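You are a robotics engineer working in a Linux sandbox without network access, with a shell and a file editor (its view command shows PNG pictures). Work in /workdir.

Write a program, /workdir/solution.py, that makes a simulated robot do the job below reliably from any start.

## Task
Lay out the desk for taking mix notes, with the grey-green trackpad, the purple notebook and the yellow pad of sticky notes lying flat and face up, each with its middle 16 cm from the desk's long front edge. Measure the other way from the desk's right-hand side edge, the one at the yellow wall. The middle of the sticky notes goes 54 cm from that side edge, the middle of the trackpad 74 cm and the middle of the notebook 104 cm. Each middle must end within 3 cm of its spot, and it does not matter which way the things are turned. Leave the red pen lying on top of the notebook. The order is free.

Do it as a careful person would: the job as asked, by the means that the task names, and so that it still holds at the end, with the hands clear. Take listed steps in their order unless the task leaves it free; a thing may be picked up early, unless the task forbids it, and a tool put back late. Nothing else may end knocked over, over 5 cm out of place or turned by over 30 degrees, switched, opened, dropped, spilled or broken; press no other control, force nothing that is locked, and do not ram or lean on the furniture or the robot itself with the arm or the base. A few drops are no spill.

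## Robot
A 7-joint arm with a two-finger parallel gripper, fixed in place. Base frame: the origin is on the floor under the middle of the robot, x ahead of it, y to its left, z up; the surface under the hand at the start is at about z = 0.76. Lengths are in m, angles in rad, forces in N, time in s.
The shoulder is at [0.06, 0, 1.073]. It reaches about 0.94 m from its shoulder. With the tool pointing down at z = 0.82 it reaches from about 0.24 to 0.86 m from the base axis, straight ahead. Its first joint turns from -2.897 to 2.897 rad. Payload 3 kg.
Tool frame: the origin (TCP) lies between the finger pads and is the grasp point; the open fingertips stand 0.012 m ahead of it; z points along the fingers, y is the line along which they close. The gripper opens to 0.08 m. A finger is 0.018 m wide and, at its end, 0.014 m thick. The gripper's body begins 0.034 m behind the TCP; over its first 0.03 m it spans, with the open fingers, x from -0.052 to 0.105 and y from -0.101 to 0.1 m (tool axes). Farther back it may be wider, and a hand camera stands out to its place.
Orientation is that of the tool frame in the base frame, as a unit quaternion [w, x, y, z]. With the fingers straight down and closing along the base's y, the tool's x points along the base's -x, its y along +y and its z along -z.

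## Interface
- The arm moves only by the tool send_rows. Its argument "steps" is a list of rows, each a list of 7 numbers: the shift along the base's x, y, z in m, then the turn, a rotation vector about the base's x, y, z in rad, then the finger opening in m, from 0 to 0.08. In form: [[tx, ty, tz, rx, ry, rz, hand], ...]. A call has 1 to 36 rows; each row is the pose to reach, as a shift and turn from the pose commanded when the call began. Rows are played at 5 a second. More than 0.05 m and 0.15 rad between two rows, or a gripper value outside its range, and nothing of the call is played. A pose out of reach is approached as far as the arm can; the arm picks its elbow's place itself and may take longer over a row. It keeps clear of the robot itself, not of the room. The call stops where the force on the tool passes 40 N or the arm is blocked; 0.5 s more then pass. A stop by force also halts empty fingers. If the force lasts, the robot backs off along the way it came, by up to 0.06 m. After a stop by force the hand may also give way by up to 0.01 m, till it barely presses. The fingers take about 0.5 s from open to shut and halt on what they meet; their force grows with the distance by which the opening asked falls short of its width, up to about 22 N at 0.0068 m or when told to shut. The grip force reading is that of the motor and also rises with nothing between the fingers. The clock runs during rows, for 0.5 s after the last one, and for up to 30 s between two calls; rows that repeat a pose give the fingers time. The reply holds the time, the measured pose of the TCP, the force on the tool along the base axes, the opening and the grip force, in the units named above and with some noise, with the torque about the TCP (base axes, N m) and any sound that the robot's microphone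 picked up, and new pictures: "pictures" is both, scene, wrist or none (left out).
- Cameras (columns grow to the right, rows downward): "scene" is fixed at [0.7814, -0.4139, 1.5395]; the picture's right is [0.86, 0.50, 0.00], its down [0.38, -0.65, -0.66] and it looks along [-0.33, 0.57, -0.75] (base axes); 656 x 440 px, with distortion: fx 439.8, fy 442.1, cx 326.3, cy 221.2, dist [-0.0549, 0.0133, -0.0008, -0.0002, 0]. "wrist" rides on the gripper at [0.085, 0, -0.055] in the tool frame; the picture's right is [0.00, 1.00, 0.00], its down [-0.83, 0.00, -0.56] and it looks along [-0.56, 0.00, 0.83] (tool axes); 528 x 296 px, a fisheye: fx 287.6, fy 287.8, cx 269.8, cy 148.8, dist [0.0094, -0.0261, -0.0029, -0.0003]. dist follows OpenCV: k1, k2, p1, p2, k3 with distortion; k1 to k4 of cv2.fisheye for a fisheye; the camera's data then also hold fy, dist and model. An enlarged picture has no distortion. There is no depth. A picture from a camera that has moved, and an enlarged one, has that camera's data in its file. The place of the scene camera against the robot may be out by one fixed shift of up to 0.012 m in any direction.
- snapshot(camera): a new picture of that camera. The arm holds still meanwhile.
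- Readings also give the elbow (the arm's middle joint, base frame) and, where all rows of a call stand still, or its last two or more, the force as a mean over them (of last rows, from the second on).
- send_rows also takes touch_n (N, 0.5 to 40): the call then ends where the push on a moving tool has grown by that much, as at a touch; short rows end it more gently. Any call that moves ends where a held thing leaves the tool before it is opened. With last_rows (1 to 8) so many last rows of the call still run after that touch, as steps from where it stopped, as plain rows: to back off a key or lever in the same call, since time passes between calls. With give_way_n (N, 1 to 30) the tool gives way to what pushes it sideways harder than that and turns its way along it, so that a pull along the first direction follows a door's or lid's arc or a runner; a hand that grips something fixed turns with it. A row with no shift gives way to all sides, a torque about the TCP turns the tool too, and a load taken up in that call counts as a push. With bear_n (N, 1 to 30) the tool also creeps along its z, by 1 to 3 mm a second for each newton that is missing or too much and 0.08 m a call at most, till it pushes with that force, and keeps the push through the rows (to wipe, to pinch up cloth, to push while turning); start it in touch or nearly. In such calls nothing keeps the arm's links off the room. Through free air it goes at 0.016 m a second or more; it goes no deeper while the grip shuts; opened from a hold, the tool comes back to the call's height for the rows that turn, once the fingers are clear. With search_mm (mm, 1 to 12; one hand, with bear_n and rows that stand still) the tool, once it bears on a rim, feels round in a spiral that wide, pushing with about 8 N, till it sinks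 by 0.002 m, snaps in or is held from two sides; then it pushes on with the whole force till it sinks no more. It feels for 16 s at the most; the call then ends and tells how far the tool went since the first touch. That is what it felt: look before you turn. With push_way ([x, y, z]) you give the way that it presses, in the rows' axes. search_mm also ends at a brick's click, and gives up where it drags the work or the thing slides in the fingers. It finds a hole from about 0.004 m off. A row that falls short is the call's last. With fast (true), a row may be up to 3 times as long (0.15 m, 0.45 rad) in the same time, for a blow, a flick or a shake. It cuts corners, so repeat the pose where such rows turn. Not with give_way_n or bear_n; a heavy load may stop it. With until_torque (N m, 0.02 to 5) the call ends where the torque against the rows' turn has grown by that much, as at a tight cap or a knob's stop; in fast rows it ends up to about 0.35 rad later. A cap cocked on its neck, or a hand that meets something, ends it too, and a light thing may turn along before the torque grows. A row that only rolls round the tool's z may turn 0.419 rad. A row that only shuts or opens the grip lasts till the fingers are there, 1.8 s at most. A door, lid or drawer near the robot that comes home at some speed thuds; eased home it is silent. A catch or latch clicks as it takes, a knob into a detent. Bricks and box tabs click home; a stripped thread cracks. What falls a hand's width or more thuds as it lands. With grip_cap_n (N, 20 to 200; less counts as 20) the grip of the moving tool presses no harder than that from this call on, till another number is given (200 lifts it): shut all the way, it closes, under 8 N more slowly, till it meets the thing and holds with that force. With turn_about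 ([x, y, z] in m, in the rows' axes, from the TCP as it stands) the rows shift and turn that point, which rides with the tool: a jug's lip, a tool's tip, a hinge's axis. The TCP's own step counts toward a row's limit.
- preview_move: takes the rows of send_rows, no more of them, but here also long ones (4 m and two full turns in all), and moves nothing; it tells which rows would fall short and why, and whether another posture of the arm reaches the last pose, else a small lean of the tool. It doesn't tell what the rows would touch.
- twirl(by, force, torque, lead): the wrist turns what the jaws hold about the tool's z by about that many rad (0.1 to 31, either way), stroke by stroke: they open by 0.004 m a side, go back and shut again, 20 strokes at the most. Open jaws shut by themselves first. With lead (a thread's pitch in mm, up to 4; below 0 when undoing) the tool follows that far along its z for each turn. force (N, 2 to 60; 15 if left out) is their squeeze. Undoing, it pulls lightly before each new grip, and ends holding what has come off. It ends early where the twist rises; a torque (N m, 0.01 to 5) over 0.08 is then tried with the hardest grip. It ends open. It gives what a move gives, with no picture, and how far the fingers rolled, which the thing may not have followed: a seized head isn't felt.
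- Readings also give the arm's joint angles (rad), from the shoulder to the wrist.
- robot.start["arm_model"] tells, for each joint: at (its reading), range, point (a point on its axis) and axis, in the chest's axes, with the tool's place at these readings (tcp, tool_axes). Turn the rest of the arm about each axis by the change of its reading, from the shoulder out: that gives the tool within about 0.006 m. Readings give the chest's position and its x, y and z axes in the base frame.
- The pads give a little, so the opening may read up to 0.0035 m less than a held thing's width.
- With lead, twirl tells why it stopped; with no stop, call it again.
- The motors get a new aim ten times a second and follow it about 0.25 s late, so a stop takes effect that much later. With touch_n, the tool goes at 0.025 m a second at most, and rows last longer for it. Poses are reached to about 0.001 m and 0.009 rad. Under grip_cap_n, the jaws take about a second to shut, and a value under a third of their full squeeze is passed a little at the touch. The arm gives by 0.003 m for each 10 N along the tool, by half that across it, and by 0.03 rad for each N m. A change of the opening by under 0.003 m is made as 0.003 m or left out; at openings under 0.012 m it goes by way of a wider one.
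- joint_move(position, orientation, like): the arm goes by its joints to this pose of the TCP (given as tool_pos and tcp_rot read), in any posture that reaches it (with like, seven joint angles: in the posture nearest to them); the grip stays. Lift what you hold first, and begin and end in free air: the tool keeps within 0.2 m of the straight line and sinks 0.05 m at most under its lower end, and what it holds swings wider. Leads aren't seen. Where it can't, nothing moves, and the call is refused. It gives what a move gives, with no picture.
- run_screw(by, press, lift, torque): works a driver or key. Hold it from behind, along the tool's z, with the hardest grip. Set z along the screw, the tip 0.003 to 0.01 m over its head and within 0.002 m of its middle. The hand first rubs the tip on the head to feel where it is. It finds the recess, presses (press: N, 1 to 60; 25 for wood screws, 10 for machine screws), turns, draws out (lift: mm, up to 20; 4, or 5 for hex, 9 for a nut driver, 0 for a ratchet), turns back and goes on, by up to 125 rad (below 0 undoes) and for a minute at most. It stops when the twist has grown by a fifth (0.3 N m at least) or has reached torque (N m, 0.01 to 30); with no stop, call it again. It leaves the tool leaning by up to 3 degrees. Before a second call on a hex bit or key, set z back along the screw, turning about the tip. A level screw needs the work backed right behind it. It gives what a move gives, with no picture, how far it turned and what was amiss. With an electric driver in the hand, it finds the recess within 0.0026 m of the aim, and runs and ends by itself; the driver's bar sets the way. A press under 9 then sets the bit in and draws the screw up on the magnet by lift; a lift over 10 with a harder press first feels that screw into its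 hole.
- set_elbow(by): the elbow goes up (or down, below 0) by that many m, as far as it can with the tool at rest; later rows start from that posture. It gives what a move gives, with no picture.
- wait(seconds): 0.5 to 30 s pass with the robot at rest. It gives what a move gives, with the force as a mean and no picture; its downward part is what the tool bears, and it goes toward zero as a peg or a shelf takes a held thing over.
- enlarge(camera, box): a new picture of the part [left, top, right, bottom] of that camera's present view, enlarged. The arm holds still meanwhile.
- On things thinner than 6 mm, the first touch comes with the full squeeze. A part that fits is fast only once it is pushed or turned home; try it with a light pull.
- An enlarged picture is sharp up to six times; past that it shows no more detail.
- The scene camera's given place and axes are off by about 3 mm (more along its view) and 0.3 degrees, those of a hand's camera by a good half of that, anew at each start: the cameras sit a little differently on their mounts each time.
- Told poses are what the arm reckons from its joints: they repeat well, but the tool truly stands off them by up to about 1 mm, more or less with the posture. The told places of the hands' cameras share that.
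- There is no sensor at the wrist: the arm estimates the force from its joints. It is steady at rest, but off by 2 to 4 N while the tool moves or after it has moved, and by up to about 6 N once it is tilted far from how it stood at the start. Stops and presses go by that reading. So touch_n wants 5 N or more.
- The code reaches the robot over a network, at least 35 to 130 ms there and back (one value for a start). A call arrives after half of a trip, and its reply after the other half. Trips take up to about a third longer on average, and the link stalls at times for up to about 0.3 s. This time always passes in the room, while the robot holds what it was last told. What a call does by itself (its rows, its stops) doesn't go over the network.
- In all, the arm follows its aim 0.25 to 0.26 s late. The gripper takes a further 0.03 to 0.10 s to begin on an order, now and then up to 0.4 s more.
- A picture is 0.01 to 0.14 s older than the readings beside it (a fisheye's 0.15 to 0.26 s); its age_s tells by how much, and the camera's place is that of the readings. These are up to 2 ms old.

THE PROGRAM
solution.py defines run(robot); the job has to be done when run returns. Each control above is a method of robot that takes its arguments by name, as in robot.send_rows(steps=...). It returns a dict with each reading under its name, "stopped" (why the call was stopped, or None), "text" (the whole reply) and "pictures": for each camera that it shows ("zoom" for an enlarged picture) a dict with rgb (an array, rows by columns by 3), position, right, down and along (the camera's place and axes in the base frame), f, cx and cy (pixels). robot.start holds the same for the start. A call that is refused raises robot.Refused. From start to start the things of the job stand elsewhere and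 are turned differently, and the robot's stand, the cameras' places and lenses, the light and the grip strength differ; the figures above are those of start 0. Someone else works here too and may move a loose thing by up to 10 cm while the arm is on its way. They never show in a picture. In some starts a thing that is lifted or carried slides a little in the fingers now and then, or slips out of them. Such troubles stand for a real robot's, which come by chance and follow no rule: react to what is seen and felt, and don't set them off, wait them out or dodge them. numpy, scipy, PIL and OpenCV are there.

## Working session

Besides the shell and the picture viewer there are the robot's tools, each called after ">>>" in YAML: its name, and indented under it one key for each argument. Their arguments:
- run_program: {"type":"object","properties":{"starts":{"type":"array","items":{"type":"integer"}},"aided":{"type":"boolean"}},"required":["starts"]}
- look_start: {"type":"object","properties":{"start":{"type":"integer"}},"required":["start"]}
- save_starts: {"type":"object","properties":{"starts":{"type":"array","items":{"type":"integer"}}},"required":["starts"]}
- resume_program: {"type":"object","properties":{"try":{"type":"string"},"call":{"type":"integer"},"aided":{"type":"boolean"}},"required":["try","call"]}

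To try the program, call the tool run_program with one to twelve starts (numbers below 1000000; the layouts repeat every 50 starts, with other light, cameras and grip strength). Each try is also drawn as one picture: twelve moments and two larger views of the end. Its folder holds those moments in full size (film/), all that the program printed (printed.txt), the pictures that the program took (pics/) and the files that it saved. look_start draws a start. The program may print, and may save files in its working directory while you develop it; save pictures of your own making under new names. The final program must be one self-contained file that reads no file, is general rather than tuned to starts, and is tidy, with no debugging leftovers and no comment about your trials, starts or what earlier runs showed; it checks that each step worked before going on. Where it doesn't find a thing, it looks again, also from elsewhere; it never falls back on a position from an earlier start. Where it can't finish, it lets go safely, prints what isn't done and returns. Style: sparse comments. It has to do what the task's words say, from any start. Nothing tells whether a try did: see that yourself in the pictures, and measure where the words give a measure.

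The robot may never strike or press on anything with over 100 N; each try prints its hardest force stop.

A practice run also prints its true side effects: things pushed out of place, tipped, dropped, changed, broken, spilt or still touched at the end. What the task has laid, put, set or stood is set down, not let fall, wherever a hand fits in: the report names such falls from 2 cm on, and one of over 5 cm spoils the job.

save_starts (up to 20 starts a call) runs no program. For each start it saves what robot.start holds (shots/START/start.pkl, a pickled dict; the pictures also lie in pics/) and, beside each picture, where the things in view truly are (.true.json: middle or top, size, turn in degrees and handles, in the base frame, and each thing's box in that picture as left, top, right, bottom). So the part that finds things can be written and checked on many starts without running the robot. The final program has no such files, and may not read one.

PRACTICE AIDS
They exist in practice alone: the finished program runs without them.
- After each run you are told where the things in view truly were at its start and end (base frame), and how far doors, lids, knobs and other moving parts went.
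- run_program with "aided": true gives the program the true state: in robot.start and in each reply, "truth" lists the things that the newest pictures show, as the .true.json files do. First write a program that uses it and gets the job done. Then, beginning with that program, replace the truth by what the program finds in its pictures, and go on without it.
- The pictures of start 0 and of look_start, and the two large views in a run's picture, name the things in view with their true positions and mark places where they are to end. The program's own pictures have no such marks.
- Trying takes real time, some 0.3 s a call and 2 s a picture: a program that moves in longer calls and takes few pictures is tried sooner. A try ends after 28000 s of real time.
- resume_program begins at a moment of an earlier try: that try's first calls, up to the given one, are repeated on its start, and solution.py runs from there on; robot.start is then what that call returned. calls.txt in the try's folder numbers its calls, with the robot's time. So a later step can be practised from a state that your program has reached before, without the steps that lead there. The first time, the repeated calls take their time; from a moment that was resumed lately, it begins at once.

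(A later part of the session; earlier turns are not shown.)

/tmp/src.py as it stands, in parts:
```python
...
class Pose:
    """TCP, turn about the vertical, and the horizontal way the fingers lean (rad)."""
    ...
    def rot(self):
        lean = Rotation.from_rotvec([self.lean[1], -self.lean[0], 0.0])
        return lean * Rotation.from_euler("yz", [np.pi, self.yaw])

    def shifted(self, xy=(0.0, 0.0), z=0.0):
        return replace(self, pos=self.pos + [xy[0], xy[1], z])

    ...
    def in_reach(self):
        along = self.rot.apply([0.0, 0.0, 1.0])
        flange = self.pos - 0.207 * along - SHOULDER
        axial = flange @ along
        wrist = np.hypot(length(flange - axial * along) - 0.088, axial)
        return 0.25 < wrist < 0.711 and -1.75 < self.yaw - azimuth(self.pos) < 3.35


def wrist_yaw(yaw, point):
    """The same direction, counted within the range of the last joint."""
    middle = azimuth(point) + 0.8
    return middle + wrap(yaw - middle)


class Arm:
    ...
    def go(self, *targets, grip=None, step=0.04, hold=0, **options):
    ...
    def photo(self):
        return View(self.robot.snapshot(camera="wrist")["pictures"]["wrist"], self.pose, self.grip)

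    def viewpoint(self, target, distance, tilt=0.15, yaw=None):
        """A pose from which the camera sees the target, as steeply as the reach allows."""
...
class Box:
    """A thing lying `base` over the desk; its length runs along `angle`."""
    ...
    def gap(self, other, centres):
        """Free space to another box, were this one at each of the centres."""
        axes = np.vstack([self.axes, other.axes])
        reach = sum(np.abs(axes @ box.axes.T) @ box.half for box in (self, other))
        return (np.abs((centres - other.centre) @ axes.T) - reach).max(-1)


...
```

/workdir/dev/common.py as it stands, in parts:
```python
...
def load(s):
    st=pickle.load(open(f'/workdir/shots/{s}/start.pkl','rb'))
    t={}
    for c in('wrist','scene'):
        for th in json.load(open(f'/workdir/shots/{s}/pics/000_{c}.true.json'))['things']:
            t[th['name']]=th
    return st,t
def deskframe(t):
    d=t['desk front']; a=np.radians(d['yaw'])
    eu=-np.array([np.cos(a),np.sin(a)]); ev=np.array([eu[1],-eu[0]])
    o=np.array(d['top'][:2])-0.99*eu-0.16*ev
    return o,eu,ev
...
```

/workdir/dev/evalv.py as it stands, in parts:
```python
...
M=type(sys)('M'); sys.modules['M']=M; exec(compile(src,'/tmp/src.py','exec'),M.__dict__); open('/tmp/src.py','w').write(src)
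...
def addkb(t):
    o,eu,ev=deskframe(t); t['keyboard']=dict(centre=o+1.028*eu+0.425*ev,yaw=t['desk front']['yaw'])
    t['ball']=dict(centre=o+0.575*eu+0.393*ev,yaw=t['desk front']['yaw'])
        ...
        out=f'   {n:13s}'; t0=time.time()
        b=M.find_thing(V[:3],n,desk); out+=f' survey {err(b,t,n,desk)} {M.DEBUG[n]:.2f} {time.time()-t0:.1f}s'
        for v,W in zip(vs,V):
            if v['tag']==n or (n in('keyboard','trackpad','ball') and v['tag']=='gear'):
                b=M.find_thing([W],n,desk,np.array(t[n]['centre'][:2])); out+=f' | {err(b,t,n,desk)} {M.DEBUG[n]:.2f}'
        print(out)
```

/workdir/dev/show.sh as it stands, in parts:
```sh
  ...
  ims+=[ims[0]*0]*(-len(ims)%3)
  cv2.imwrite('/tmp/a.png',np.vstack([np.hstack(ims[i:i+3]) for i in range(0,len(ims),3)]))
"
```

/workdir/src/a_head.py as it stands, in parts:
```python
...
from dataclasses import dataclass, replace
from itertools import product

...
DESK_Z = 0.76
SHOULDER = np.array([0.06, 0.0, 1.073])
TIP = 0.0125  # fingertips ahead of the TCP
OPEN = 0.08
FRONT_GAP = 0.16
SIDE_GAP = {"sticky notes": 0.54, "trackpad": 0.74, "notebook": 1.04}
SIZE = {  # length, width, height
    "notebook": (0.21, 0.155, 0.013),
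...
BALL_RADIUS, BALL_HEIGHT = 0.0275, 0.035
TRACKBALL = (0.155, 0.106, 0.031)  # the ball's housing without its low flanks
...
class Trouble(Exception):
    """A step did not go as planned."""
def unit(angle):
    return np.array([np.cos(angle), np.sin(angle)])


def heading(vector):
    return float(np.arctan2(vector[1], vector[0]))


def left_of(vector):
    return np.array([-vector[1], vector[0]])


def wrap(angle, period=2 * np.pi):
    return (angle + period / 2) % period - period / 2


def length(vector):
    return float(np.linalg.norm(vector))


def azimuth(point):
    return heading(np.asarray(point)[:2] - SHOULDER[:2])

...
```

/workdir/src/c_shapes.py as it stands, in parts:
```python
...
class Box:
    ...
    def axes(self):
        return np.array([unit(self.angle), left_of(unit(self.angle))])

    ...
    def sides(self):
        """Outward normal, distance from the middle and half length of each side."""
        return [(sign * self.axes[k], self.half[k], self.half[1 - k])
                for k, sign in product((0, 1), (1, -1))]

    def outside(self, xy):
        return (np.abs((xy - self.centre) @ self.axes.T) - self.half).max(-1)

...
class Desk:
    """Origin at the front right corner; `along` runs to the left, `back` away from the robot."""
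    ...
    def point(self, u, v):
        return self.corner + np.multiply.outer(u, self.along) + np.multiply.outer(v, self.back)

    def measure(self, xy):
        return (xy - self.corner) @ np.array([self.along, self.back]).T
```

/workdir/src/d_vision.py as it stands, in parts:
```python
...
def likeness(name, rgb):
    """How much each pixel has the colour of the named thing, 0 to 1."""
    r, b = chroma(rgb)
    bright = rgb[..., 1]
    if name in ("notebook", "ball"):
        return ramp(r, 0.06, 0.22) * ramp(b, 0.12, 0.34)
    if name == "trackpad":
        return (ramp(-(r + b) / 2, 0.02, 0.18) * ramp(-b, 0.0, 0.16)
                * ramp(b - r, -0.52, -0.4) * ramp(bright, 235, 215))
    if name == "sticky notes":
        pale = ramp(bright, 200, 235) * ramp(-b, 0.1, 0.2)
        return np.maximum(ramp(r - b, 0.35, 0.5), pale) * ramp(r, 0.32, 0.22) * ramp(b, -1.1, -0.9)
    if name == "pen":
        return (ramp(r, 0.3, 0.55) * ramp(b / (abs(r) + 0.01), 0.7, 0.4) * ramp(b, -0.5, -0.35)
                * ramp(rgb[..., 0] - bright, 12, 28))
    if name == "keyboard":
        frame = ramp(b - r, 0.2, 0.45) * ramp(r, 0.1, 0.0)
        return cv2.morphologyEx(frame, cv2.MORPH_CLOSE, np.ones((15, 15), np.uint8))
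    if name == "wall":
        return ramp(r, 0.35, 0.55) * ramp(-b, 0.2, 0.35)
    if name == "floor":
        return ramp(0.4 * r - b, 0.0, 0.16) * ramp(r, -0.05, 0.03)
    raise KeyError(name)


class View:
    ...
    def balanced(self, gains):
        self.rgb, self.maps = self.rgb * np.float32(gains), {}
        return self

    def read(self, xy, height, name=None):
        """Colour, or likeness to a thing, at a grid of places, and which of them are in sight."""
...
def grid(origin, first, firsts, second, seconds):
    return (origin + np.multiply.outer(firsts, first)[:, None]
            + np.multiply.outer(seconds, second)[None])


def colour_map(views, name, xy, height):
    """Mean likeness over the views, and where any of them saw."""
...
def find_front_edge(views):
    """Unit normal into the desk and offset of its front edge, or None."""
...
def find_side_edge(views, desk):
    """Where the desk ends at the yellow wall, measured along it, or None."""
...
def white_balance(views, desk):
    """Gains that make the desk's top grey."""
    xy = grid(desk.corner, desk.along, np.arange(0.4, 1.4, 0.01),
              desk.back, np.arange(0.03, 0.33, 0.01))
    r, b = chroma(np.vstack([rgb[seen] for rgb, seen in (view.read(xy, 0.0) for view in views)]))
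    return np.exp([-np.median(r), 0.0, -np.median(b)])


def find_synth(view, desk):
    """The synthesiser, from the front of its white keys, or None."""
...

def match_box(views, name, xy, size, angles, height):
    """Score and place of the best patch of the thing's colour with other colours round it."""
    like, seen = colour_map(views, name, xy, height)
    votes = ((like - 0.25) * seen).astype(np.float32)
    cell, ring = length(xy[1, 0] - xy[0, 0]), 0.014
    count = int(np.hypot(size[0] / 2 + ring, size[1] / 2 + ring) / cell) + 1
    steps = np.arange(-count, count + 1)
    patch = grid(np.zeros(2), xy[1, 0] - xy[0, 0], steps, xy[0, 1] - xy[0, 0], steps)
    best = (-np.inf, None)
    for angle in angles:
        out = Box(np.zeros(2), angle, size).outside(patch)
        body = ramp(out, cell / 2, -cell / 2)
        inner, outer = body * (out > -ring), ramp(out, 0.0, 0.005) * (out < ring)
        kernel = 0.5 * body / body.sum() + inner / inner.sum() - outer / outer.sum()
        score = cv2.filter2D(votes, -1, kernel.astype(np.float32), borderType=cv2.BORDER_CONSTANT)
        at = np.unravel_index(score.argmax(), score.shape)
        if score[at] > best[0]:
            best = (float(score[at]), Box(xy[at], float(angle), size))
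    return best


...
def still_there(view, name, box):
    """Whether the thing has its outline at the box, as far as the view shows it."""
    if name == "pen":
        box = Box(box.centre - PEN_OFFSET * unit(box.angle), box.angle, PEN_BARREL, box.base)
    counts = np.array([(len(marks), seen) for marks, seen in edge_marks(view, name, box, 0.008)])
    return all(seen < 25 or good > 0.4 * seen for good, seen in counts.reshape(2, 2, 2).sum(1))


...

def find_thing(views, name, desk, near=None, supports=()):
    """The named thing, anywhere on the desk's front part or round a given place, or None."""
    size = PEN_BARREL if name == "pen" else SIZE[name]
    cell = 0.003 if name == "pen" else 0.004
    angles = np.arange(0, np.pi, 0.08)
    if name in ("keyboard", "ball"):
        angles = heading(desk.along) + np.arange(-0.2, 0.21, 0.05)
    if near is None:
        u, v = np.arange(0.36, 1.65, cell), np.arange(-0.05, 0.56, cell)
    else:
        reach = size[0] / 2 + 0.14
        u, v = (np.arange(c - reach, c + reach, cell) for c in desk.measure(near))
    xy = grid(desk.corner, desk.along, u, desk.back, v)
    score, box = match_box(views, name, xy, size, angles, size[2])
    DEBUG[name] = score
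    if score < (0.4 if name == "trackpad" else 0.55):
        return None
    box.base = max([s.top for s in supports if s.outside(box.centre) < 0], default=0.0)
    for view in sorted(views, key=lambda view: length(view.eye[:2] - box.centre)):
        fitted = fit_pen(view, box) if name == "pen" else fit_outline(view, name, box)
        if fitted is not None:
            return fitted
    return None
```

```bash
cd /workdir && cat > src/e_plan.py <<'E'

# ---------------------------------------------------------------- planning

@dataclass
class Move:
    """Poses from the first contact to the last, the finger opening, and the way to let off."""
    poses: list
    grip: float
    off: tuple = (0.0, 0.0)


@lru_cache
def hand_points(grip):
    """Points on the fingers, the body and the camera, in the tool frame."""
    finger = ((0.0, 0.005, 0.0145), (0.004, 0.009, 0.0145), (0.01, 0.009, 0.0145),
              (0.018, 0.009, 0.0145), (0.027, 0.009, 0.021), (0.036, 0.009, 0.026))
    body = ((0.046, 0.018), (0.058, 0.026), (0.08, 0.033))
    points = [(a * wide, side * (grip / 2 + b * thick), rise) for (rise, wide, thick), a, b, side
              in product(finger, (-1, 0, 1), (0, 0.5, 1), (1, -1))]
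    points += [(a * wide, y, rise) for (rise, wide), a, y
               in product(body, (-1, 0, 1), np.linspace(-0.102, 0.102, 19))]
    points += product(np.arange(-0.055, 0.1, 0.01), (-0.016, 0.0, 0.016), [0.06])
    return np.array(points) * [1, 1, -1] + [0, 0, TIP]


def hand_at(pose, grip):
    return pose.pos + pose.rot.apply(hand_points(grip))


def stance(xy, height, yaw, pitch, roll, grip):
    """The pose with the fingertips round xy, the lowest of them this high over the desk."""
    lean = pitch * unit(yaw) + roll * left_of(unit(yaw))
    pose = Pose(np.zeros(3), wrist_yaw(yaw, xy), lean)
    tip = pose.rot.apply([0.0, 0.0, TIP])
    return pose.shifted(xy - tip[:2], DESK_Z + height - hand_at(pose, grip)[:, 2].min())


def beside(box, normal, xy, standoff, yaw, pitch, roll, grip):
    """The pose with the fingers just off one side of a box, level with xy along that side."""
    pose = stance(xy, SKIM, yaw, pitch, roll, grip)
    points = hand_at(pose, grip)
    low = points[points[:, 2] < DESK_Z + box.top + 0.005, :2]
    return pose.shifted((standoff - ((low - xy) @ normal).min()) * normal)


class Layout:
    """What is known of the desk, and the moves that it allows."""

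    def __init__(self, desk):
        self.desk = desk
        self.things = {}
        self.synth = None

    def goal(self, name):
        return self.desk.point(SIDE_GAP[name], FRONT_GAP)

    def miss(self, name):
        return length(self.things[name].centre - self.goal(name))

    def pen_laid(self):
        if not {"pen", "notebook"} <= set(self.things):
            return False
        pen = self.things["pen"]
        core = pen.centre + np.outer([-0.055, 0.055], unit(pen.angle))
        return self.things["notebook"].outside(core).max() < 0

    def done(self, name, tolerance=CLOSE):
        if name == "pen":
            return self.pen_laid()
        return name in self.things and self.miss(name) < tolerance

    def obstacles(self, *but):
        boxes = {**self.things, "synth": self.synth}
        if "ball" in boxes:
            boxes["ball"] = Box(boxes["ball"].centre, heading(self.desk.back), TRACKBALL)
        return {name: box for name, box in boxes.items() if name not in but}

    def clearance(self, points, *but):
        gaps = [box.distance(points).min() for box in self.obstacles(*but).values()]
        if "ball" in self.things:
            ball = [*self.things["ball"].centre, DESK_Z + BALL_HEIGHT]
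            gaps.append(np.linalg.norm(points - ball, axis=-1).min() - BALL_RADIUS)
        return min(gaps)

    def passable(self, poses, grip, margin, *but):
        """Whether the hand reaches these poses and clears all but the named things between."""
        if not all(pose.in_reach() and pose.shifted(z=HOVER).in_reach() for pose in poses):
            return False
        for start, end in zip(poses, poses[1:] or poses):
            shares = np.linspace(0, 1, int(length(end.pos - start.pos) / 0.008) + 2)
            points = hand_at(start, grip) + np.outer(shares, end.pos - start.pos)[:, None]
            if self.clearance(points, *but) < margin:
                return False
        return True

    def free(self, name, centres, *but):
        """Whether the thing could pass these places without coming closer to others than it is."""
        box = self.things[name]
        free = self.desk.measure(centres)[..., 1] > min(0.07, self.desk.measure(box.centre)[1] - 0.002)
        for other in self.obstacles(name, *but).values():
            free &= box.gap(other, centres) > min(0.01, box.gap(other, box.centre) - 0.002)
        return free

    def places(self, round_about):
        steps = np.arange(-0.45, 0.451, 0.01)
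        return grid(round_about, self.desk.along, steps,
                    self.desk.back, steps[abs(steps) < 0.205]).reshape(-1, 2)

    def in_line(self, name, point, places, *but):
        shares = np.linspace(0, 1, 30)[:, None, None]
        return self.free(name, point + shares * (places - point), *but).all(0)

    def route(self, name, aim, *but):
        """The shortest free way for the thing with one bend at most, or None."""
        start = self.things[name].centre
        if self.in_line(name, start, aim[None], *but)[0]:
            return [aim]
        bends = self.places(aim)[::2]
        bends = bends[self.in_line(name, start, bends, *but) & self.in_line(name, aim, bends, *but)]
        if not len(bends):
            return None
        return [min(bends, key=lambda bend: length(bend - start) + length(bend - aim)), aim]

    def plan_drag(self, name):
        """Press on the thing and slide it as near its spot as leaves room for the other work."""
        box, goal = self.things[name], self.goal(name)
        riders = ["pen"] if "pen" in self.things and box.outside(self.things["pen"].centre) < 0 else []
        places = self.places(goal)
        places = places[self.free(name, places, *riders)]
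        for other in ("pen", "trackpad"):
            if other in self.things and other not in riders and not self.done(other, GOOD):
                places = places[box.gap(self.things[other], places) > ROOM]
        if not len(places):
            return None
        way = self.route(name, min(places, key=lambda place: length(place - goal)), *riders)
        if way is None:
            places = [box.centre, *places[self.in_line(name, box.centre, places, *riders)]]
            way = [min(places, key=lambda place: length(place - goal))]
        if length(way[-1] - box.centre) < (CLOSE if length(way[-1] - goal) < 0.001 else 0.02):
            return None
        shifts = [np.zeros(2), *(corner - box.centre for corner in way)]
        steps = np.arange(-0.09, 0.091, 0.01)
        spots = grid(box.centre, box.axes[0], steps, box.axes[1], steps).reshape(-1, 2)
        spots = spots[(box.outside(spots) < -0.02) & (self.desk.measure(spots)[:, 1] > 0.04)]
        grip = 0.06 if name == "notebook" else 0.02
        options = product(spots, (0.0, 0.2, 0.35, 0.44), (0.0, 0.4, -0.4, 0.8, -0.8, 1.2, -1.2, 1.6))
        for spot, pitch, turn in sorted(options, key=lambda o: length(o[0] - box.centre)
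                                        + 0.08 * o[1] + 0.01 * abs(o[2])):
            yaw = azimuth(spot) + turn
            if box.outside(spot + np.outer([1, -1], (grip / 2 + 0.02) * left_of(unit(yaw)))).max() > 0:
                continue
            pose = stance(spot, box.top - PRESS, yaw, pitch, 0.0, grip)
            poses = [pose.shifted(shift) for shift in shifts]
            if (self.passable(poses[:1], grip, 0.008, name)
                    and self.passable(poses, grip, 0.005, name, *riders)):
                return Move(poses, grip)
        return None

    def plan_push(self):
        """Push the trackpad by an edge, as its top is a button; two spread fingers if they fit."""
        box = self.things["trackpad"]
        to_goal = self.goal("trackpad") - box.centre
        for grip, slant, longest in ((0.06, 0.35, 0.16), (0.03, 0.15, 0.08), (0.0, 0.0, 0.04)):
            options = []
            for normal, offset, _ in box.sides():
                way = unit(heading(-normal)
                           + np.clip(wrap(heading(to_goal) - heading(-normal)), -slant, slant))
                travels = np.arange(0.002, min(to_goal @ way, longest), 0.002)
                travel = 0.002 * self.free("trackpad", box.centre + np.outer(travels, way)).cumprod().sum()
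                if travel >= min(0.025, 0.5 * length(to_goal)):
                    options.append((travel, way, normal, offset))
            for travel, way, normal, offset in sorted(options, key=lambda option: -option[0]):
                yaws = [heading(normal), heading(-normal)] + [heading(self.desk.back)] * (grip == 0)
                for standoff, pitch, roll, yaw in product(
                        (0.008, 0.004), (0.0, 0.2, -0.2, 0.35), (0.0, 0.12, -0.12)[:1 if grip else 3], yaws):
                    pose = beside(box, normal, box.centre + offset * normal, standoff,
                                  yaw, pitch, roll, grip)
                    touch = pose.shifted(-standoff * normal)
                    poses = [pose, touch, touch.shifted(travel * way)]
                    if self.passable(poses, grip, 0.005, "trackpad"):
                        return Move(poses, grip, 0.004 * normal)
        return None

    def plan_pry(self):
        """Where no finger fits behind the trackpad, roll one of its sides forward by friction."""
        box = self.things["trackpad"]
        to_goal = unit(heading(self.goal("trackpad") - box.centre))
        options = []
        for normal, offset, half in box.sides():
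            ahead = left_of(normal) * np.sign(left_of(normal) @ to_goal)
            if ahead @ to_goal < 0.7:
                continue
            xy = box.centre + offset * normal + (half - 0.017) * ahead
            for pitch, yaw in product((0.15, 0.0), (heading(-normal), heading(normal))):
                roll = 0.21 * np.sign(-ahead @ left_of(unit(yaw)))
                pose = beside(box, normal, xy, 0.003, yaw, -pitch, roll, 0.0)
                pressed = pose.shifted(-0.009 * normal)
                poses = [pose, pressed, pressed.shifted(0.06 * (ahead - 0.35 * normal))]
                if self.passable(poses, 0.0, 0.0, "trackpad"):
                    room = self.clearance(hand_at(pose, 0.0), "trackpad")
                    options.append((room, Move(poses, 0.0, 0.004 * normal)))
        return max(options, key=lambda option: option[0])[1] if options else None

    def plan_carry(self):
        """Take the pen round the devices and lay it along the middle of the notebook."""
        pen, notebook = self.things["pen"], self.things["notebook"]
        way = self.route("pen", notebook.centre, "notebook", "sticky notes") or [notebook.centre]
        align = wrap(notebook.angle - pen.angle, np.pi)
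        yaws = sorted((pen.angle, pen.angle + np.pi), key=lambda yaw: abs(wrap(yaw - azimuth(pen.centre))))
        for (grip, margin), shift, pitch, share, yaw in product(
                ((0.036, 0.005), (0.024, 0.002)), (0.0, -0.02, 0.02), (0.0, 0.2, -0.2, 0.35, -0.35),
                (1.0, 0.5, 0.0), yaws):
            held, turn = shift * unit(pen.angle), share * align
            pick = stance(pen.centre + held, pen.base + SKIM, yaw, pitch, 0.0, grip)
            place = stance(notebook.centre + shift * unit(pen.angle + turn), notebook.top + SKIM,
                           yaw + turn, pitch, 0.0, grip)
            place.yaw = pick.yaw + turn
            rise = CARRY - pen.base
            poses = [pick, pick.shifted(z=rise),
                     *(pick.shifted(corner - pen.centre, rise) for corner in way),
                     place.shifted(z=CARRY - notebook.top), place]
            under = [name for name, box in self.things.items() if box.top == pen.base]
            if (self.passable([pick], grip, margin, "pen", *under)
                    and self.passable(poses[1:], 0.012, 0.002, "pen", "notebook")):
                return Move(poses, grip)
        return None
E
cat > src/f_job.py <<'E'

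# ---------------------------------------------------------------- the job

class Job:
    def __init__(self, robot):
        self.arm = Arm(robot)
        self.layout = None
        self.gains = (1.0, 1.0, 1.0)
        self.checked = set()  # looked at since the last touch
        self.pries = 0

    def view(self, target, distance, tilt=0.15, yaw=None):
        self.arm.go(self.arm.viewpoint(target, distance, tilt, yaw), grip=OPEN, hold=1)
        return self.arm.photo().balanced(self.gains)

    def measure_desk(self):
        views, front = [], None
        for reach, bearings in ((0.56, (0.65, 0.0, -0.65)), (0.45, (-1.0, -0.3, 0.3, 1.0))):
            if front is None:
                views += [self.view(SHOULDER[:2] + reach * unit(b), 0.55, 0.25) for b in bearings]
                front = find_front_edge(views)
        if front is None:
            raise Trouble("the desk's front edge was not found")
        back, offset = front
        rough = Desk(back * offset, back)
        ends = [find_side_edge(views, rough)]
        for depth, distance in ((0.25, 0.55), (0.15, 0.45), (0.35, 0.6)):
            target = rough.point(-0.6 if ends[0] is None else ends[0] + 0.1, depth)
            ends.append(find_side_edge([self.view(target, distance, 0.6, heading(-rough.along))], rough))
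            found = [end for end in ends if end is not None]
            if len(found) > 1 and np.diff(np.sort(found)).min() < 0.012:
                break
        if not found:
            raise Trouble("the desk's side edge was not found")
        desk = Desk(rough.point(np.median(found), 0.0), back)
        self.gains = white_balance(views, desk)
        return desk, [view.balanced(self.gains) for view in views]

    def survey(self):
        desk, views = self.measure_desk()
        self.layout = Layout(desk)
        for u, v in ((0.8, 0.42), (1.0, 0.45), (0.7, 0.5)):
            views.append(self.view(desk.point(u, v), 0.42, 0.15, heading(desk.back)))
            self.layout.synth = find_synth(views[-1], desk)
            if self.layout.synth:
                break
        else:
            raise Trouble("the synthesiser's keys were not found")
        for name in SIZE:
            self.search(name, views)

    def spot(self, name, views, near=None):
        box = find_thing(views, name, self.layout.desk, self.layout.things, near)
        if box is not None:
            self.layout.things[name] = box
        return box is not None

    def search(self, name, views):
        """Look over the whole desk, from more and more places."""
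        self.layout.things.pop(name, None)
        if views and self.spot(name, views):
            return
        for (v, distance, tilt), u in product(((0.2, 0.5, 0.15), (0.3, 0.4, 0.45)), (1.35, 1.05, 0.8, 0.55)):
            views.append(self.view(self.layout.desk.point(u, v), distance, tilt))
            if self.spot(name, views[-1:]) or self.spot(name, views):
                return

    def look(self, name):
        """Measure a thing from close by, and then whatever else seems to have moved."""
        things = self.layout.things
        for distance, tilt in ((0.32, 0.15), (0.45, 0.3), (0.32, 0.15), (0.38, 0.0)):
            near = things[name].centre
            view = self.view(near, distance, tilt)
            found = self.spot(name, [view], near)
            if found and distance < 0.4 and length(things[name].centre - near) < 0.05:
                break
        else:
            if not found:
                self.search(name, [])
        self.checked.add(name)
        for other in list(things):
            if other in set(things) - self.checked and not still_there(view, other, things[other]):
                self.look(other)

    def plan(self, name):
        """The next move for this thing and how to make it, or None."""
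        layout = self.layout
        if name not in layout.things or (name in ("pen", "trackpad") and layout.done(name)):
            return None
        if name == "pen":
            move, make = "notebook" in layout.things and layout.plan_carry(), self.carry
        elif name == "trackpad":
            move, make = layout.plan_push(), self.push
            if not move and self.pries < 3 and layout.miss(name) > 0.15:
                move, make = layout.plan_pry(), self.pry
        else:
            move, make = layout.plan_drag(name), self.drag
        return (move, make) if move else None

    def work(self):
        self.survey()
        for _ in range(60):
            name, plan = next(((name, plan) for name in ORDER if (plan := self.plan(name))), (None, None))
            needed = ORDER if plan is None else ("notebook", "pen") if name == "pen" else (name,)
            stale = [n for n in needed if n in self.layout.things and n not in self.checked]
            if stale:
                self.look(stale[0])
            elif plan is None:
                return
            else:
                self.attempt(name, *plan)
                self.look(name)

    def attempt(self, name, move, make):
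        self.checked.clear()
        if not self.arm.go(move.poses[0].shifted(z=HOVER), grip=move.grip, hold=1):
            print(f"The hand could not get over the {name}.")
        elif not still_there(self.arm.photo().balanced(self.gains), name, self.layout.things[name]):
            print(f"The {name} is no longer where it was seen.")
        else:
            try:
                make(move)
            except Trouble as trouble:
                print(f"{name.capitalize()}: {trouble}.")
            self.withdraw()

    def lower(self, pose, force):
        """Come down slowly; tells how far above the pose the hand was held up."""
        near = pose.shifted(z=min(0.024, self.arm.pose.pos[2] - pose.pos[2]))
        if self.arm.go(near, step=0.02) and self.arm.go(pose.shifted(z=0.006), step=0.004, touch_n=8):
            self.arm.go(pose, step=0.0012, hold=1, touch_n=force)
        return self.arm.reply["tool_pos"][2] - pose.pos[2]

    def withdraw(self):
        rise = DESK_Z + TIP + HOVER + 0.01 - self.arm.pose.pos[2]
        if rise > 0:
            self.arm.go(self.arm.pose.shifted(z=0.004), self.arm.pose.shifted(z=0.012),
                        self.arm.pose.shifted(z=max(rise, 0.012)), step=0.025)

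    def drag(self, move):
        held_up = self.lower(move.poses[0], 18)
        deeper = np.clip(PRESS - held_up, 0.0, 0.002)
        if deeper > 0.001:
            self.arm.go(move.poses[0].shifted(z=-deeper), step=0.001, hold=1)
            held_up = self.arm.reply["tool_pos"][2] - self.arm.pose.pos[2]
        if not 0.001 < held_up < PRESS + 0.003:
            raise Trouble("the fingers did not meet its top")
        poses = [pose.shifted(z=self.arm.pose.pos[2] - pose.pos[2]) for pose in move.poses[1:]]
        if not self.arm.go(*poses, step=0.01, hold=1):
            raise Trouble("the slide was stopped")

    def push(self, move):
        if self.lower(move.poses[0], 8) > 0.0015:
            raise Trouble("the fingers met something beside it")
        through = self.arm.go(*move.poses[1:], step=0.005, hold=1, touch_n=18)
        self.arm.go(self.arm.pose.shifted(move.off), hold=1)
        if not through:
            raise Trouble("the push was stopped")

    def pry(self, move):
        self.pries += 1
        self.push(move)

    def holding(self):
        return 0.004 < self.arm.reply["grip_width"] < 0.017

    def carry(self, move):
        pick, *way, place = move.poses
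        if self.lower(pick, 8) > 0.003:
            raise Trouble("the fingers met something beside it")
        try:
            self.arm.go(self.arm.pose, grip=0.0, hold=2)
            if not (self.holding() and self.arm.go(way[0], step=0.01, hold=1) and self.holding()):
                raise Trouble("it was not caught")
            if not (self.arm.go(*way[1:], step=0.02, hold=1) and self.holding()):
                raise Trouble("it did not arrive in the fingers")
            view = self.arm.photo().balanced(self.gains)
            if not still_there(view, "notebook", self.layout.things["notebook"]):
                self.arm.go(*way[-2::-1], step=0.02)
                self.lower(pick, 8)
                raise Trouble("put back, as the notebook has moved")
            self.lower(place, 8)
            pen = self.layout.things["pen"]
            pen.centre, pen.angle = self.layout.things["notebook"].centre, pen.angle + place.yaw - pick.yaw
        except Trouble:
            if self.holding():
                self.lower(self.arm.pose.shifted(z=pick.pos[2] - self.arm.pose.pos[2]), 8)
            else:
                self.layout.things["pen"].centre = self.arm.pose.pos[:2]
            raise
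        finally:
            self.arm.go(self.arm.pose, grip=move.grip, hold=2)

    def unfinished(self):
        return [name for name in ORDER if not (self.layout and self.layout.done(name, GOOD))]


def run(robot):
    job = Job(robot)
    try:
        job.work()
    except (Trouble, robot.Refused) as trouble:
        print(f"Stopped: {trouble}.")
        job.withdraw()
    left = job.unfinished()
    print(f"Not in place: {', '.join(left)}." if left else "The desk is laid out.")
E
python3 - <<'E'
h=open('/workdir/src/a_head.py').read()
h=h.replace("from itertools import product","from functools import lru_cache\nfrom itertools import product")
h=h.replace('''SIZE = {''','''ORDER = ("notebook", "pen", "sticky notes", "trackpad")
CLOSE, GOOD = 0.009, 0.02  # misses that need no move, and that still count as in place
ROOM = 0.04  # kept free round things that the fingers must still get at
SKIM, CARRY, HOVER = 0.002, 0.028, 0.08  # heights of the fingertips
PRESS = 0.0025  # aimed this far into a thing, the fingers bear on it with about 7 N
SIZE = {''',1)
open('/workdir/src/a_head.py','w').write(h)
v=open('/workdir/src/d_vision.py').read()
v=v.replace("def find_thing(views, name, desk, near=None, supports=()):","def find_thing(views, name, desk, known, near=None):")
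v=v.replace("def match_box(views, name, xy, size, angles, height):","def match_box(views, name, xy, size, angles, allowed):")
v=v.replace("    like, seen = colour_map(views, name, xy, height)\n    votes","    like, seen = colour_map(views, name, xy, size[2])\n    votes")
v=v.replace("        at = np.unravel_index(score.argmax(), score.shape)\n        if score[at] > best[0]:","        at = np.unravel_index((score * allowed).argmax(), score.shape)\n        if score[at] > best[0]:")
v=v.replace("    score, box = match_box(views, name, xy, size, angles, size[2])","""    allowed = known["notebook"].outside(xy) > 0.03 if name == "ball" and "notebook" in known else 1
    score, box = match_box(views, name, xy, size, angles, allowed)""")
v=v.replace("    box.base = max([s.top for s in supports if s.outside(box.centre) < 0], default=0.0)\n","""    if name == "pen":
        box.base = max([thing.top for other, thing in known.items()
                        if other != name and thing.outside(box.centre) < 0], default=0.0)
""")
open('/workdir/src/d_vision.py','w').write(v)
E
sed -i 's/n,desk); out/n,desk,{}); out/; s/n,desk,np.array/n,desk,{},np.array/' dev/evalv.py
cat > dev/simplan.py <<'E'
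from evalv import *
np.set_printoptions(precision=3,suppress=True)
def layout(s):
    st,t=load(s); o,eu,ev=deskframe(t); desk=M.Desk(o,ev); addkb(t); L=M.Layout(desk)
    L.synth=M.Box(desk.point(1.0,0.477+0.2),M.heading(ev),M.SYNTH)
    for n in M.SIZE:
        if n in t: L.things[n]=M.Box(np.array(t[n]['centre'][:2]),np.radians(t[n]['yaw']+(90 if n=='notebook' else 0)),M.SIZE[n])
    return L
def sim(L,verbose=False):
    J=M.Job.__new__(M.Job); J.layout=L; J.pries=0; out=[]; T=L.things; d=L.desk
    for i in range(14):
        t0=time.time()
        name,plan=next(((n,p) for n in M.ORDER if (p:=J.plan(n))),(None,None))
        if plan is None: break
        mv,make=plan; k=make.__name__; P=mv.poses; b=T[name]
        if k=='drag':
            sh=(P[-1].pos-P[0].pos)[:2]
            if 'pen' in T and b.outside(T['pen'].centre)<0: T['pen'].centre=T['pen'].centre+sh
            x=f' off{M.length(P[0].pos[:2]-b.centre):.2f}' + (' bend' if len(P)>2 else '')
            b.centre=b.centre+sh
        elif k=='carry': b.centre=T['notebook'].centre; b.angle+=P[-1].yaw-P[0].yaw; b.base=0.013; x=' bend' if len(P)>5 else ''
        elif k=='push': b.centre=b.centre+(P[-1].pos-P[1].pos)[:2]; x=''
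        else:
            J.pries+=1; th=np.radians(21); c=b.centre+0.08*d.along-0.0575*d.back+0.015*d.along
            b.angle-=th; b.centre=c-0.08*M.unit(M.heading(d.along)-th)+0.0575*M.unit(M.heading(d.back)-th); T['keyboard'].centre=T['keyboard'].centre+0.014*d.along; x=''
        out.append(f'{k[:4]} {name[:3]}{d.measure(b.centre).round(2)} g{mv.grip*100:.0f} l{M.length(P[0].lean):.2f}{x}'+(f' y{M.wrap(P[0].yaw-M.heading(d.back)):.1f}' if k in('push','pry') else '')+(f' {time.time()-t0:.0f}s' if time.time()-t0>2 else ''))
    return [n for n in M.ORDER if n in T and not L.done(n,M.GOOD)],out
if __name__=='__main__':
    for s in (map(int,sys.argv[1:]) if len(sys.argv)>1 else range(35)):
        L=layout(s); miss=[n for n in M.SIZE if n not in L.things]
        left,out=sim(L); print(s,'MISSING %s'%miss if miss else '','LEFT %s'%left if left else '','; '.join(out))
E
cd dev && time python3 simplan.py 0 1 2 3 4 6 8 9 11 20 23
```

```text
0   drag not[1.04 0.16] g6 l0.00 off0.00; carr pen[1.04 0.16] g4 l0.00; drag sti[0.54 0.16] g2 l0.00 off0.00; pry tra[0.73 0.4 ] g0 l0.26 y1.6; pry tra[0.73 0.36] g0 l0.26 y1.2; pry tra[0.73 0.33] g0 l0.26 y0.8; push tra[0.72 0.17] g6 l0.35 y0.5; push tra[0.74 0.16] g6 l0.00 y-1.1
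1   drag not[1.04 0.16] g6 l0.00 off0.00; carr pen[1.04 0.16] g4 l0.00; drag sti[0.54 0.16] g2 l0.00 off0.00; pry tra[0.73 0.4 ] g0 l0.26 y1.6; pry tra[0.73 0.36] g0 l0.26 y1.2; pry tra[0.73 0.33] g0 l0.26 y0.8; push tra[0.72 0.17] g6 l0.35 y0.5; push tra[0.74 0.16] g6 l0.00 y-1.1
2   drag not[1.15 0.16] g6 l0.35 off0.00; carr pen[1.15 0.16] g4 l0.00; drag not[1.04 0.16] g6 l0.00 off0.00; drag sti[0.54 0.16] g2 l0.00 off0.00; pry tra[0.73 0.4 ] g0 l0.26 y1.6; pry tra[0.73 0.36] g0 l0.26 y1.2; pry tra[0.73 0.33] g0 l0.26 y0.8; push tra[0.72 0.17] g6 l0.35 y0.5; push tra[0.74 0.16] g6 l0.00 y-1.1
3   drag not[1.14 0.16] g6 l0.20 off0.00; carr pen[1.14 0.16] g4 l0.00; drag not[1.04 0.16] g6 l0.00 off0.00; drag sti[0.54 0.16] g2 l0.00 off0.00; pry tra[0.73 0.4 ] g0 l0.26 y1.6; pry tra[0.73 0.36] g0 l0.26 y1.2; pry tra[0.73 0.33] g0 l0.26 y0.8; push tra[0.72 0.17] g6 l0.35 y0.5; push tra[0.74 0.16] g6 l0.00 y-1.1
4  LEFT ['notebook', 'pen'] drag not[1.17 0.25] g6 l0.20 off0.00; drag sti[0.54 0.16] g2 l0.00 off0.00; push tra[0.72 0.22] g6 l0.00 y1.6; push tra[0.74 0.16] g6 l0.00 y0.0
6   drag not[1.11 0.15] g6 l0.00 off0.00; carr pen[1.11 0.15] g4 l0.00; drag not[1.04 0.16] g6 l0.00 off0.00; drag sti[0.54 0.16] g2 l0.00 off0.00; push tra[0.72 0.26] g6 l0.00 y1.6; push tra[0.74 0.16] g6 l0.00 y0.0
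8   drag not[1.13 0.07] g6 l0.00 off0.00 bend; carr pen[1.13 0.07] g4 l0.00; drag not[1.04 0.16] g6 l0.00 off0.00; drag sti[0.54 0.16] g2 l0.00 off0.00; pry tra[0.74 0.4 ] g0 l0.26 y1.6; pry tra[0.73 0.36] g0 l0.26 y1.2; pry tra[0.73 0.33] g0 l0.26 y0.8; push tra[0.72 0.17] g6 l0.35 y0.5; push tra[0.74 0.16] g6 l0.00 y-1.1
9   drag not[1.09 0.2 ] g6 l0.44 off0.02; carr pen[1.09 0.2 ] g4 l0.00; drag not[1.04 0.16] g6 l0.00 off0.00; drag sti[0.54 0.16] g2 l0.00 off0.00; pry tra[0.73 0.4 ] g0 l0.26 y1.6; pry tra[0.73 0.36] g0 l0.26 y1.2; pry tra[0.73 0.33] g0 l0.26 y0.8; push tra[0.72 0.17] g6 l0.35 y0.5; push tra[0.74 0.16] g6 l0.00 y-1.1
11   drag not[1.07 0.16] g6 l0.44 off0.03; carr pen[1.07 0.16] g4 l0.00; drag not[1.04 0.16] g6 l0.00 off0.00; drag sti[0.54 0.16] g2 l0.00 off0.00; push tra[0.74 0.16] g6 l0.00 y0.0
20   drag not[1.04 0.1 ] g6 l0.00 off0.01 bend; carr pen[1.04 0.1 ] g4 l0.00; drag not[1.04 0.16] g6 l0.00 off0.00; drag sti[0.54 0.16] g2 l0.00 off0.00; push tra[0.72 0.26] g6 l0.00 y1.6; push tra[0.74 0.16] g6 l0.00 y0.0
23   drag not[1.04 0.16] g6 l0.44 off0.04; carr pen[1.04 0.16] g4 l0.00; drag sti[0.54 0.16] g2 l0.00 off0.00; pry tra[0.73 0.4 ] g0 l0.26 y1.6; pry tra[0.73 0.36] g0 l0.26 y1.2; pry tra[0.73 0.33] g0 l0.26 y0.8; push tra[0.72 0.17] g6 l0.35 y0.5; push tra[0.74 0.16] g6 l0.00 y-1.1
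real	0m12.448s
user	0m11.838s
sys	0m0.373s
```

```bash
cd /workdir/dev && cat > /tmp/m.py <<'E'
import sys; sys.path.insert(0,'/workdir/dev')
from simplan import *
L=layout(0); T=L.things; d=L.desk; b=T['trackpad']; del T['pen']
th=np.radians(21); c=b.centre+0.08*d.along-0.0575*d.back+0.015*d.along
b.angle-=th; b.centre=c-0.08*M.unit(M.heading(d.along)-th)+0.0575*M.unit(M.heading(d.back)-th); T['keyboard'].centre=T['keyboard'].centre+0.014*d.along
n,off,_=max(b.sides(),key=lambda s:s[0]@d.back)
print(d.measure(b.centre+off*n),L.free('trackpad',b.centre-np.outer(np.arange(0,0.04,0.005),n)))
for yaw in (M.heading(n),M.heading(d.back),M.heading(d.back)+0.1,M.heading(d.back)+np.pi):
  for pitch in (0,0.2,0.35,-0.35):
    for roll in(0,0.12,-0.12):
        p=M.beside(b,n,b.centre+off*n,0.004,yaw,pitch,roll,0.0); P=M.hand_at(p,0.0)
        ball=[*T['ball'].centre,0.795]
        print('%.2f %.2f %.2f'%(yaw,pitch,roll),p.in_reach(),p.shifted(z=0.08).in_reach(),{k:round(o.distance(P).min()*1000) for k,o in L.obstacles('sticky notes','notebook').items()},round((np.linalg.norm(P-ball,axis=1).min()-0.0275)*1000))
for s in range(35):
    L=layout(s)
    if 'pen' in L.things:
        p=L.things['pen']; r=M.length(p.centre-M.SHOULDER[:2])
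        if r>0.66: print(s,round(r,3),round(M.wrap(p.angle-M.azimuth(p.centre),np.pi),2),end=' | ')
print(); print([round(M.length(layout(s).goal('notebook')-M.SHOULDER[:2]),2) for s in range(35)])
E
python3 /tmp/m.py
```

```text
[0.714 0.449] [ True  True  True  True  True  True  True  True]
-0.37 0.00 0.00 True True {'trackpad': 4, 'keyboard': 41, 'ball': 17, 'synth': -14} 22
-0.37 0.00 0.12 True True {'trackpad': 4, 'keyboard': 52, 'ball': 6, 'synth': -9} 16
-0.37 0.00 -0.12 True True {'trackpad': 4, 'keyboard': 30, 'ball': 27, 'synth': -25} 33
-0.37 0.20 0.00 True True {'trackpad': 4, 'keyboard': 38, 'ball': 14, 'synth': -14} 22
-0.37 0.20 0.12 True True {'trackpad': 4, 'keyboard': 48, 'ball': 3, 'synth': -4} 17
-0.37 0.20 -0.12 True True {'trackpad': 4, 'keyboard': 27, 'ball': 24, 'synth': -21} 32
-0.37 0.35 0.00 True True {'trackpad': 4, 'keyboard': 34, 'ball': 10, 'synth': -9} 22
-0.37 0.35 0.12 True True {'trackpad': 4, 'keyboard': 44, 'ball': -1, 'synth': -2} 16
-0.37 0.35 -0.12 True True {'trackpad': 4, 'keyboard': 23, 'ball': 22, 'synth': -20} 32
-0.37 -0.35 0.00 False False {'trackpad': 4, 'keyboard': 40, 'ball': 10, 'synth': -21} 25
-0.37 -0.35 0.12 False False {'trackpad': 4, 'keyboard': 47, 'ball': -1, 'synth': -21} 17
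-0.37 -0.35 -0.12 False False {'trackpad': 4, 'keyboard': 29, 'ball': 19, 'synth': -32} 37
0.00 0.00 0.00 True True {'trackpad': 4, 'keyboard': 41, 'ball': 17, 'synth': -7} 34
0.00 0.00 0.12 True True {'trackpad': 4, 'keyboard': 52, 'ball': 6, 'synth': -13} 27
0.00 0.00 -0.12 True True {'trackpad': 4, 'keyboard': 30, 'ball': 27, 'synth': -13} 44
0.00 0.20 0.00 True True {'trackpad': 4, 'keyboard': 38, 'ball': 14, 'synth': 1} 24
0.00 0.20 0.12 True True {'trackpad': 4, 'keyboard': 50, 'ball': 3, 'synth': -4} 17
0.00 0.20 -0.12 True True {'trackpad': 4, 'keyboard': 27, 'ball': 23, 'synth': -6} 34
0.00 0.35 0.00 True True {'trackpad': 4, 'keyboard': 34, 'ball': 10, 'synth': 2} 18
0.00 0.35 0.12 True True {'trackpad': 4, 'keyboard': 46, 'ball': -1, 'synth': 2} 9
0.00 0.35 -0.12 True True {'trackpad': 4, 'keyboard': 23, 'ball': 19, 'synth': 1} 27
0.00 -0.35 0.00 False False {'trackpad': 4, 'keyboard': 34, 'ball': 16, 'synth': -21} 51
0.00 -0.35 0.12 False False {'trackpad': 5, 'keyboard': 46, 'ball': 7, 'synth': -23} 44
0.00 -0.35 -0.12 False False {'trackpad': 4, 'keyboard': 23, 'ball': 25, 'synth': -23} 60
0.10 0.00 0.00 True True {'trackpad': 4, 'keyboard': 41, 'ball': 17, 'synth': -14} 42
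0.10 0.00 0.12 True True {'trackpad': 4, 'keyboard': 52, 'ball': 6, 'synth': -18} 36
0.10 0.00 -0.12 True True {'trackpad': 4, 'keyboard': 30, 'ball': 27, 'synth': -10} 50
0.10 0.20 0.00 True True {'trackpad': 4, 'keyboard': 38, 'ball': 14, 'synth': -10} 31
0.10 0.20 0.12 True True {'trackpad': 4, 'keyboard': 50, 'ball': 3, 'synth': -10} 24
0.10 0.20 -0.12 True True {'trackpad': 4, 'keyboard': 27, 'ball': 23, 'synth': -3} 39
0.10 0.35 0.00 True True {'trackpad': 4, 'keyboard': 34, 'ball': 10, 'synth': -3} 22
0.10 0.35 0.12 True True {'trackpad': 4, 'keyboard': 46, 'ball': -1, 'synth': -6} 14
0.10 0.35 -0.12 True True {'trackpad': 4, 'keyboard': 23, 'ball': 19, 'synth': 0} 30
0.10 -0.35 0.00 False False {'trackpad': 4, 'keyboard': 34, 'ball': 17, 'synth': -21} 61
0.10 -0.35 0.12 False False {'trackpad': 5, 'keyboard': 46, 'ball': 11, 'synth': -28} 55
0.10 -0.35 -0.12 False False {'trackpad': 4, 'keyboard': 23, 'ball': 25, 'synth': -21} 69
3.14 0.00 0.00 True True {'trackpad': 4, 'keyboard': 41, 'ball': 17, 'synth': -7} 34
3.14 0.00 0.12 True True {'trackpad': 4, 'keyboard': 30, 'ball': 27, 'synth': -13} 44
3.14 0.00 -0.12 True True {'trackpad': 4, 'keyboard': 52, 'ball': 6, 'synth': -13} 27
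3.14 0.20 0.00 False False {'trackpad': 4, 'keyboard': 38, 'ball': 17, 'synth': -19} 45
3.14 0.20 0.12 False False {'trackpad': 4, 'keyboard': 27, 'ball': 23, 'synth': -20} 53
3.14 0.20 -0.12 False False {'trackpad': 4, 'keyboard': 50, 'ball': 6, 'synth': -20} 37
3.14 0.35 0.00 False False {'trackpad': 4, 'keyboard': 34, 'ball': 16, 'synth': -34} 51
3.14 0.35 0.12 False False {'trackpad': 4, 'keyboard': 23, 'ball': 25, 'synth': -35} 60
3.14 0.35 -0.12 False False {'trackpad': 5, 'keyboard': 46, 'ball': 7, 'synth': -35} 44
3.14 -0.35 0.00 True True {'trackpad': 4, 'keyboard': 34, 'ball': 10, 'synth': 2} 18
3.14 -0.35 0.12 True True {'trackpad': 4, 'keyboard': 23, 'ball': 19, 'synth': 1} 27
3.14 -0.35 -0.12 True True {'trackpad': 4, 'keyboard': 46, 'ball': -1, 'synth': 2} 9
2 0.692 -1.04 | 6 0.693 -0.23 | 10 0.681 -1.06 | 19 0.681 1.34 | 
[0.62, 0.62, 0.63, 0.66, 0.66, 0.62, 0.62, 0.55, 0.5, 0.62, 0.69, 0.62, 0.6, 0.55, 0.62, 0.59, 0.66, 0.66, 0.61, 0.66, 0.57, 0.59, 0.62, 0.62, 0.62, 0.62, 0.62, 0.59, 0.62, 0.66, 0.59, 0.55, 0.63, 0.69, 0.59]
```

```bash
cd /workdir/dev && cat > /tmp/m.py <<'E'
import sys; sys.path.insert(0,'/workdir/dev')
from simplan import *
def draw(L,label):
    im=np.full((170,400,3),30,'u1'); d=L.desk
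    P=lambda xy:(lambda m:np.stack([(1.6-m[...,0])*320,(0.5-m[...,1])*320],-1).astype('i4'))(d.measure(xy))
    col={'notebook':(200,60,160),'pen':(40,40,255),'trackpad':(120,180,120),'sticky notes':(60,230,230)}
    for n,b in L.obstacles().items():
        cv2.fillPoly(im,[P(b.centre+(np.array([[1,1],[1,-1],[-1,-1],[-1,1]])*b.half)@b.axes)],col.get(n,(90,90,90)))
    for n in M.SIDE_GAP: cv2.circle(im,tuple(map(int,P(L.goal(n)))),2,(255,255,255),-1)
    cv2.circle(im,tuple(map(int,P(M.SHOULDER[:2]))),int(0.8*320),(0,120,200),1)
    cv2.putText(im,label,(3,20),0,0.6,(255,255,255),2); im[-1]=255; im[:,-1]=255
    return im
ims=[draw(layout(s),str(s)) for s in range(35)]; ims+=[ims[0]*0]
cv2.imwrite('/tmp/a.png',np.vstack([np.hstack(ims[i:i+4]) for i in range(0,36,4)]))
E
python3 /tmp/m.py
```

```text
(no output)
```

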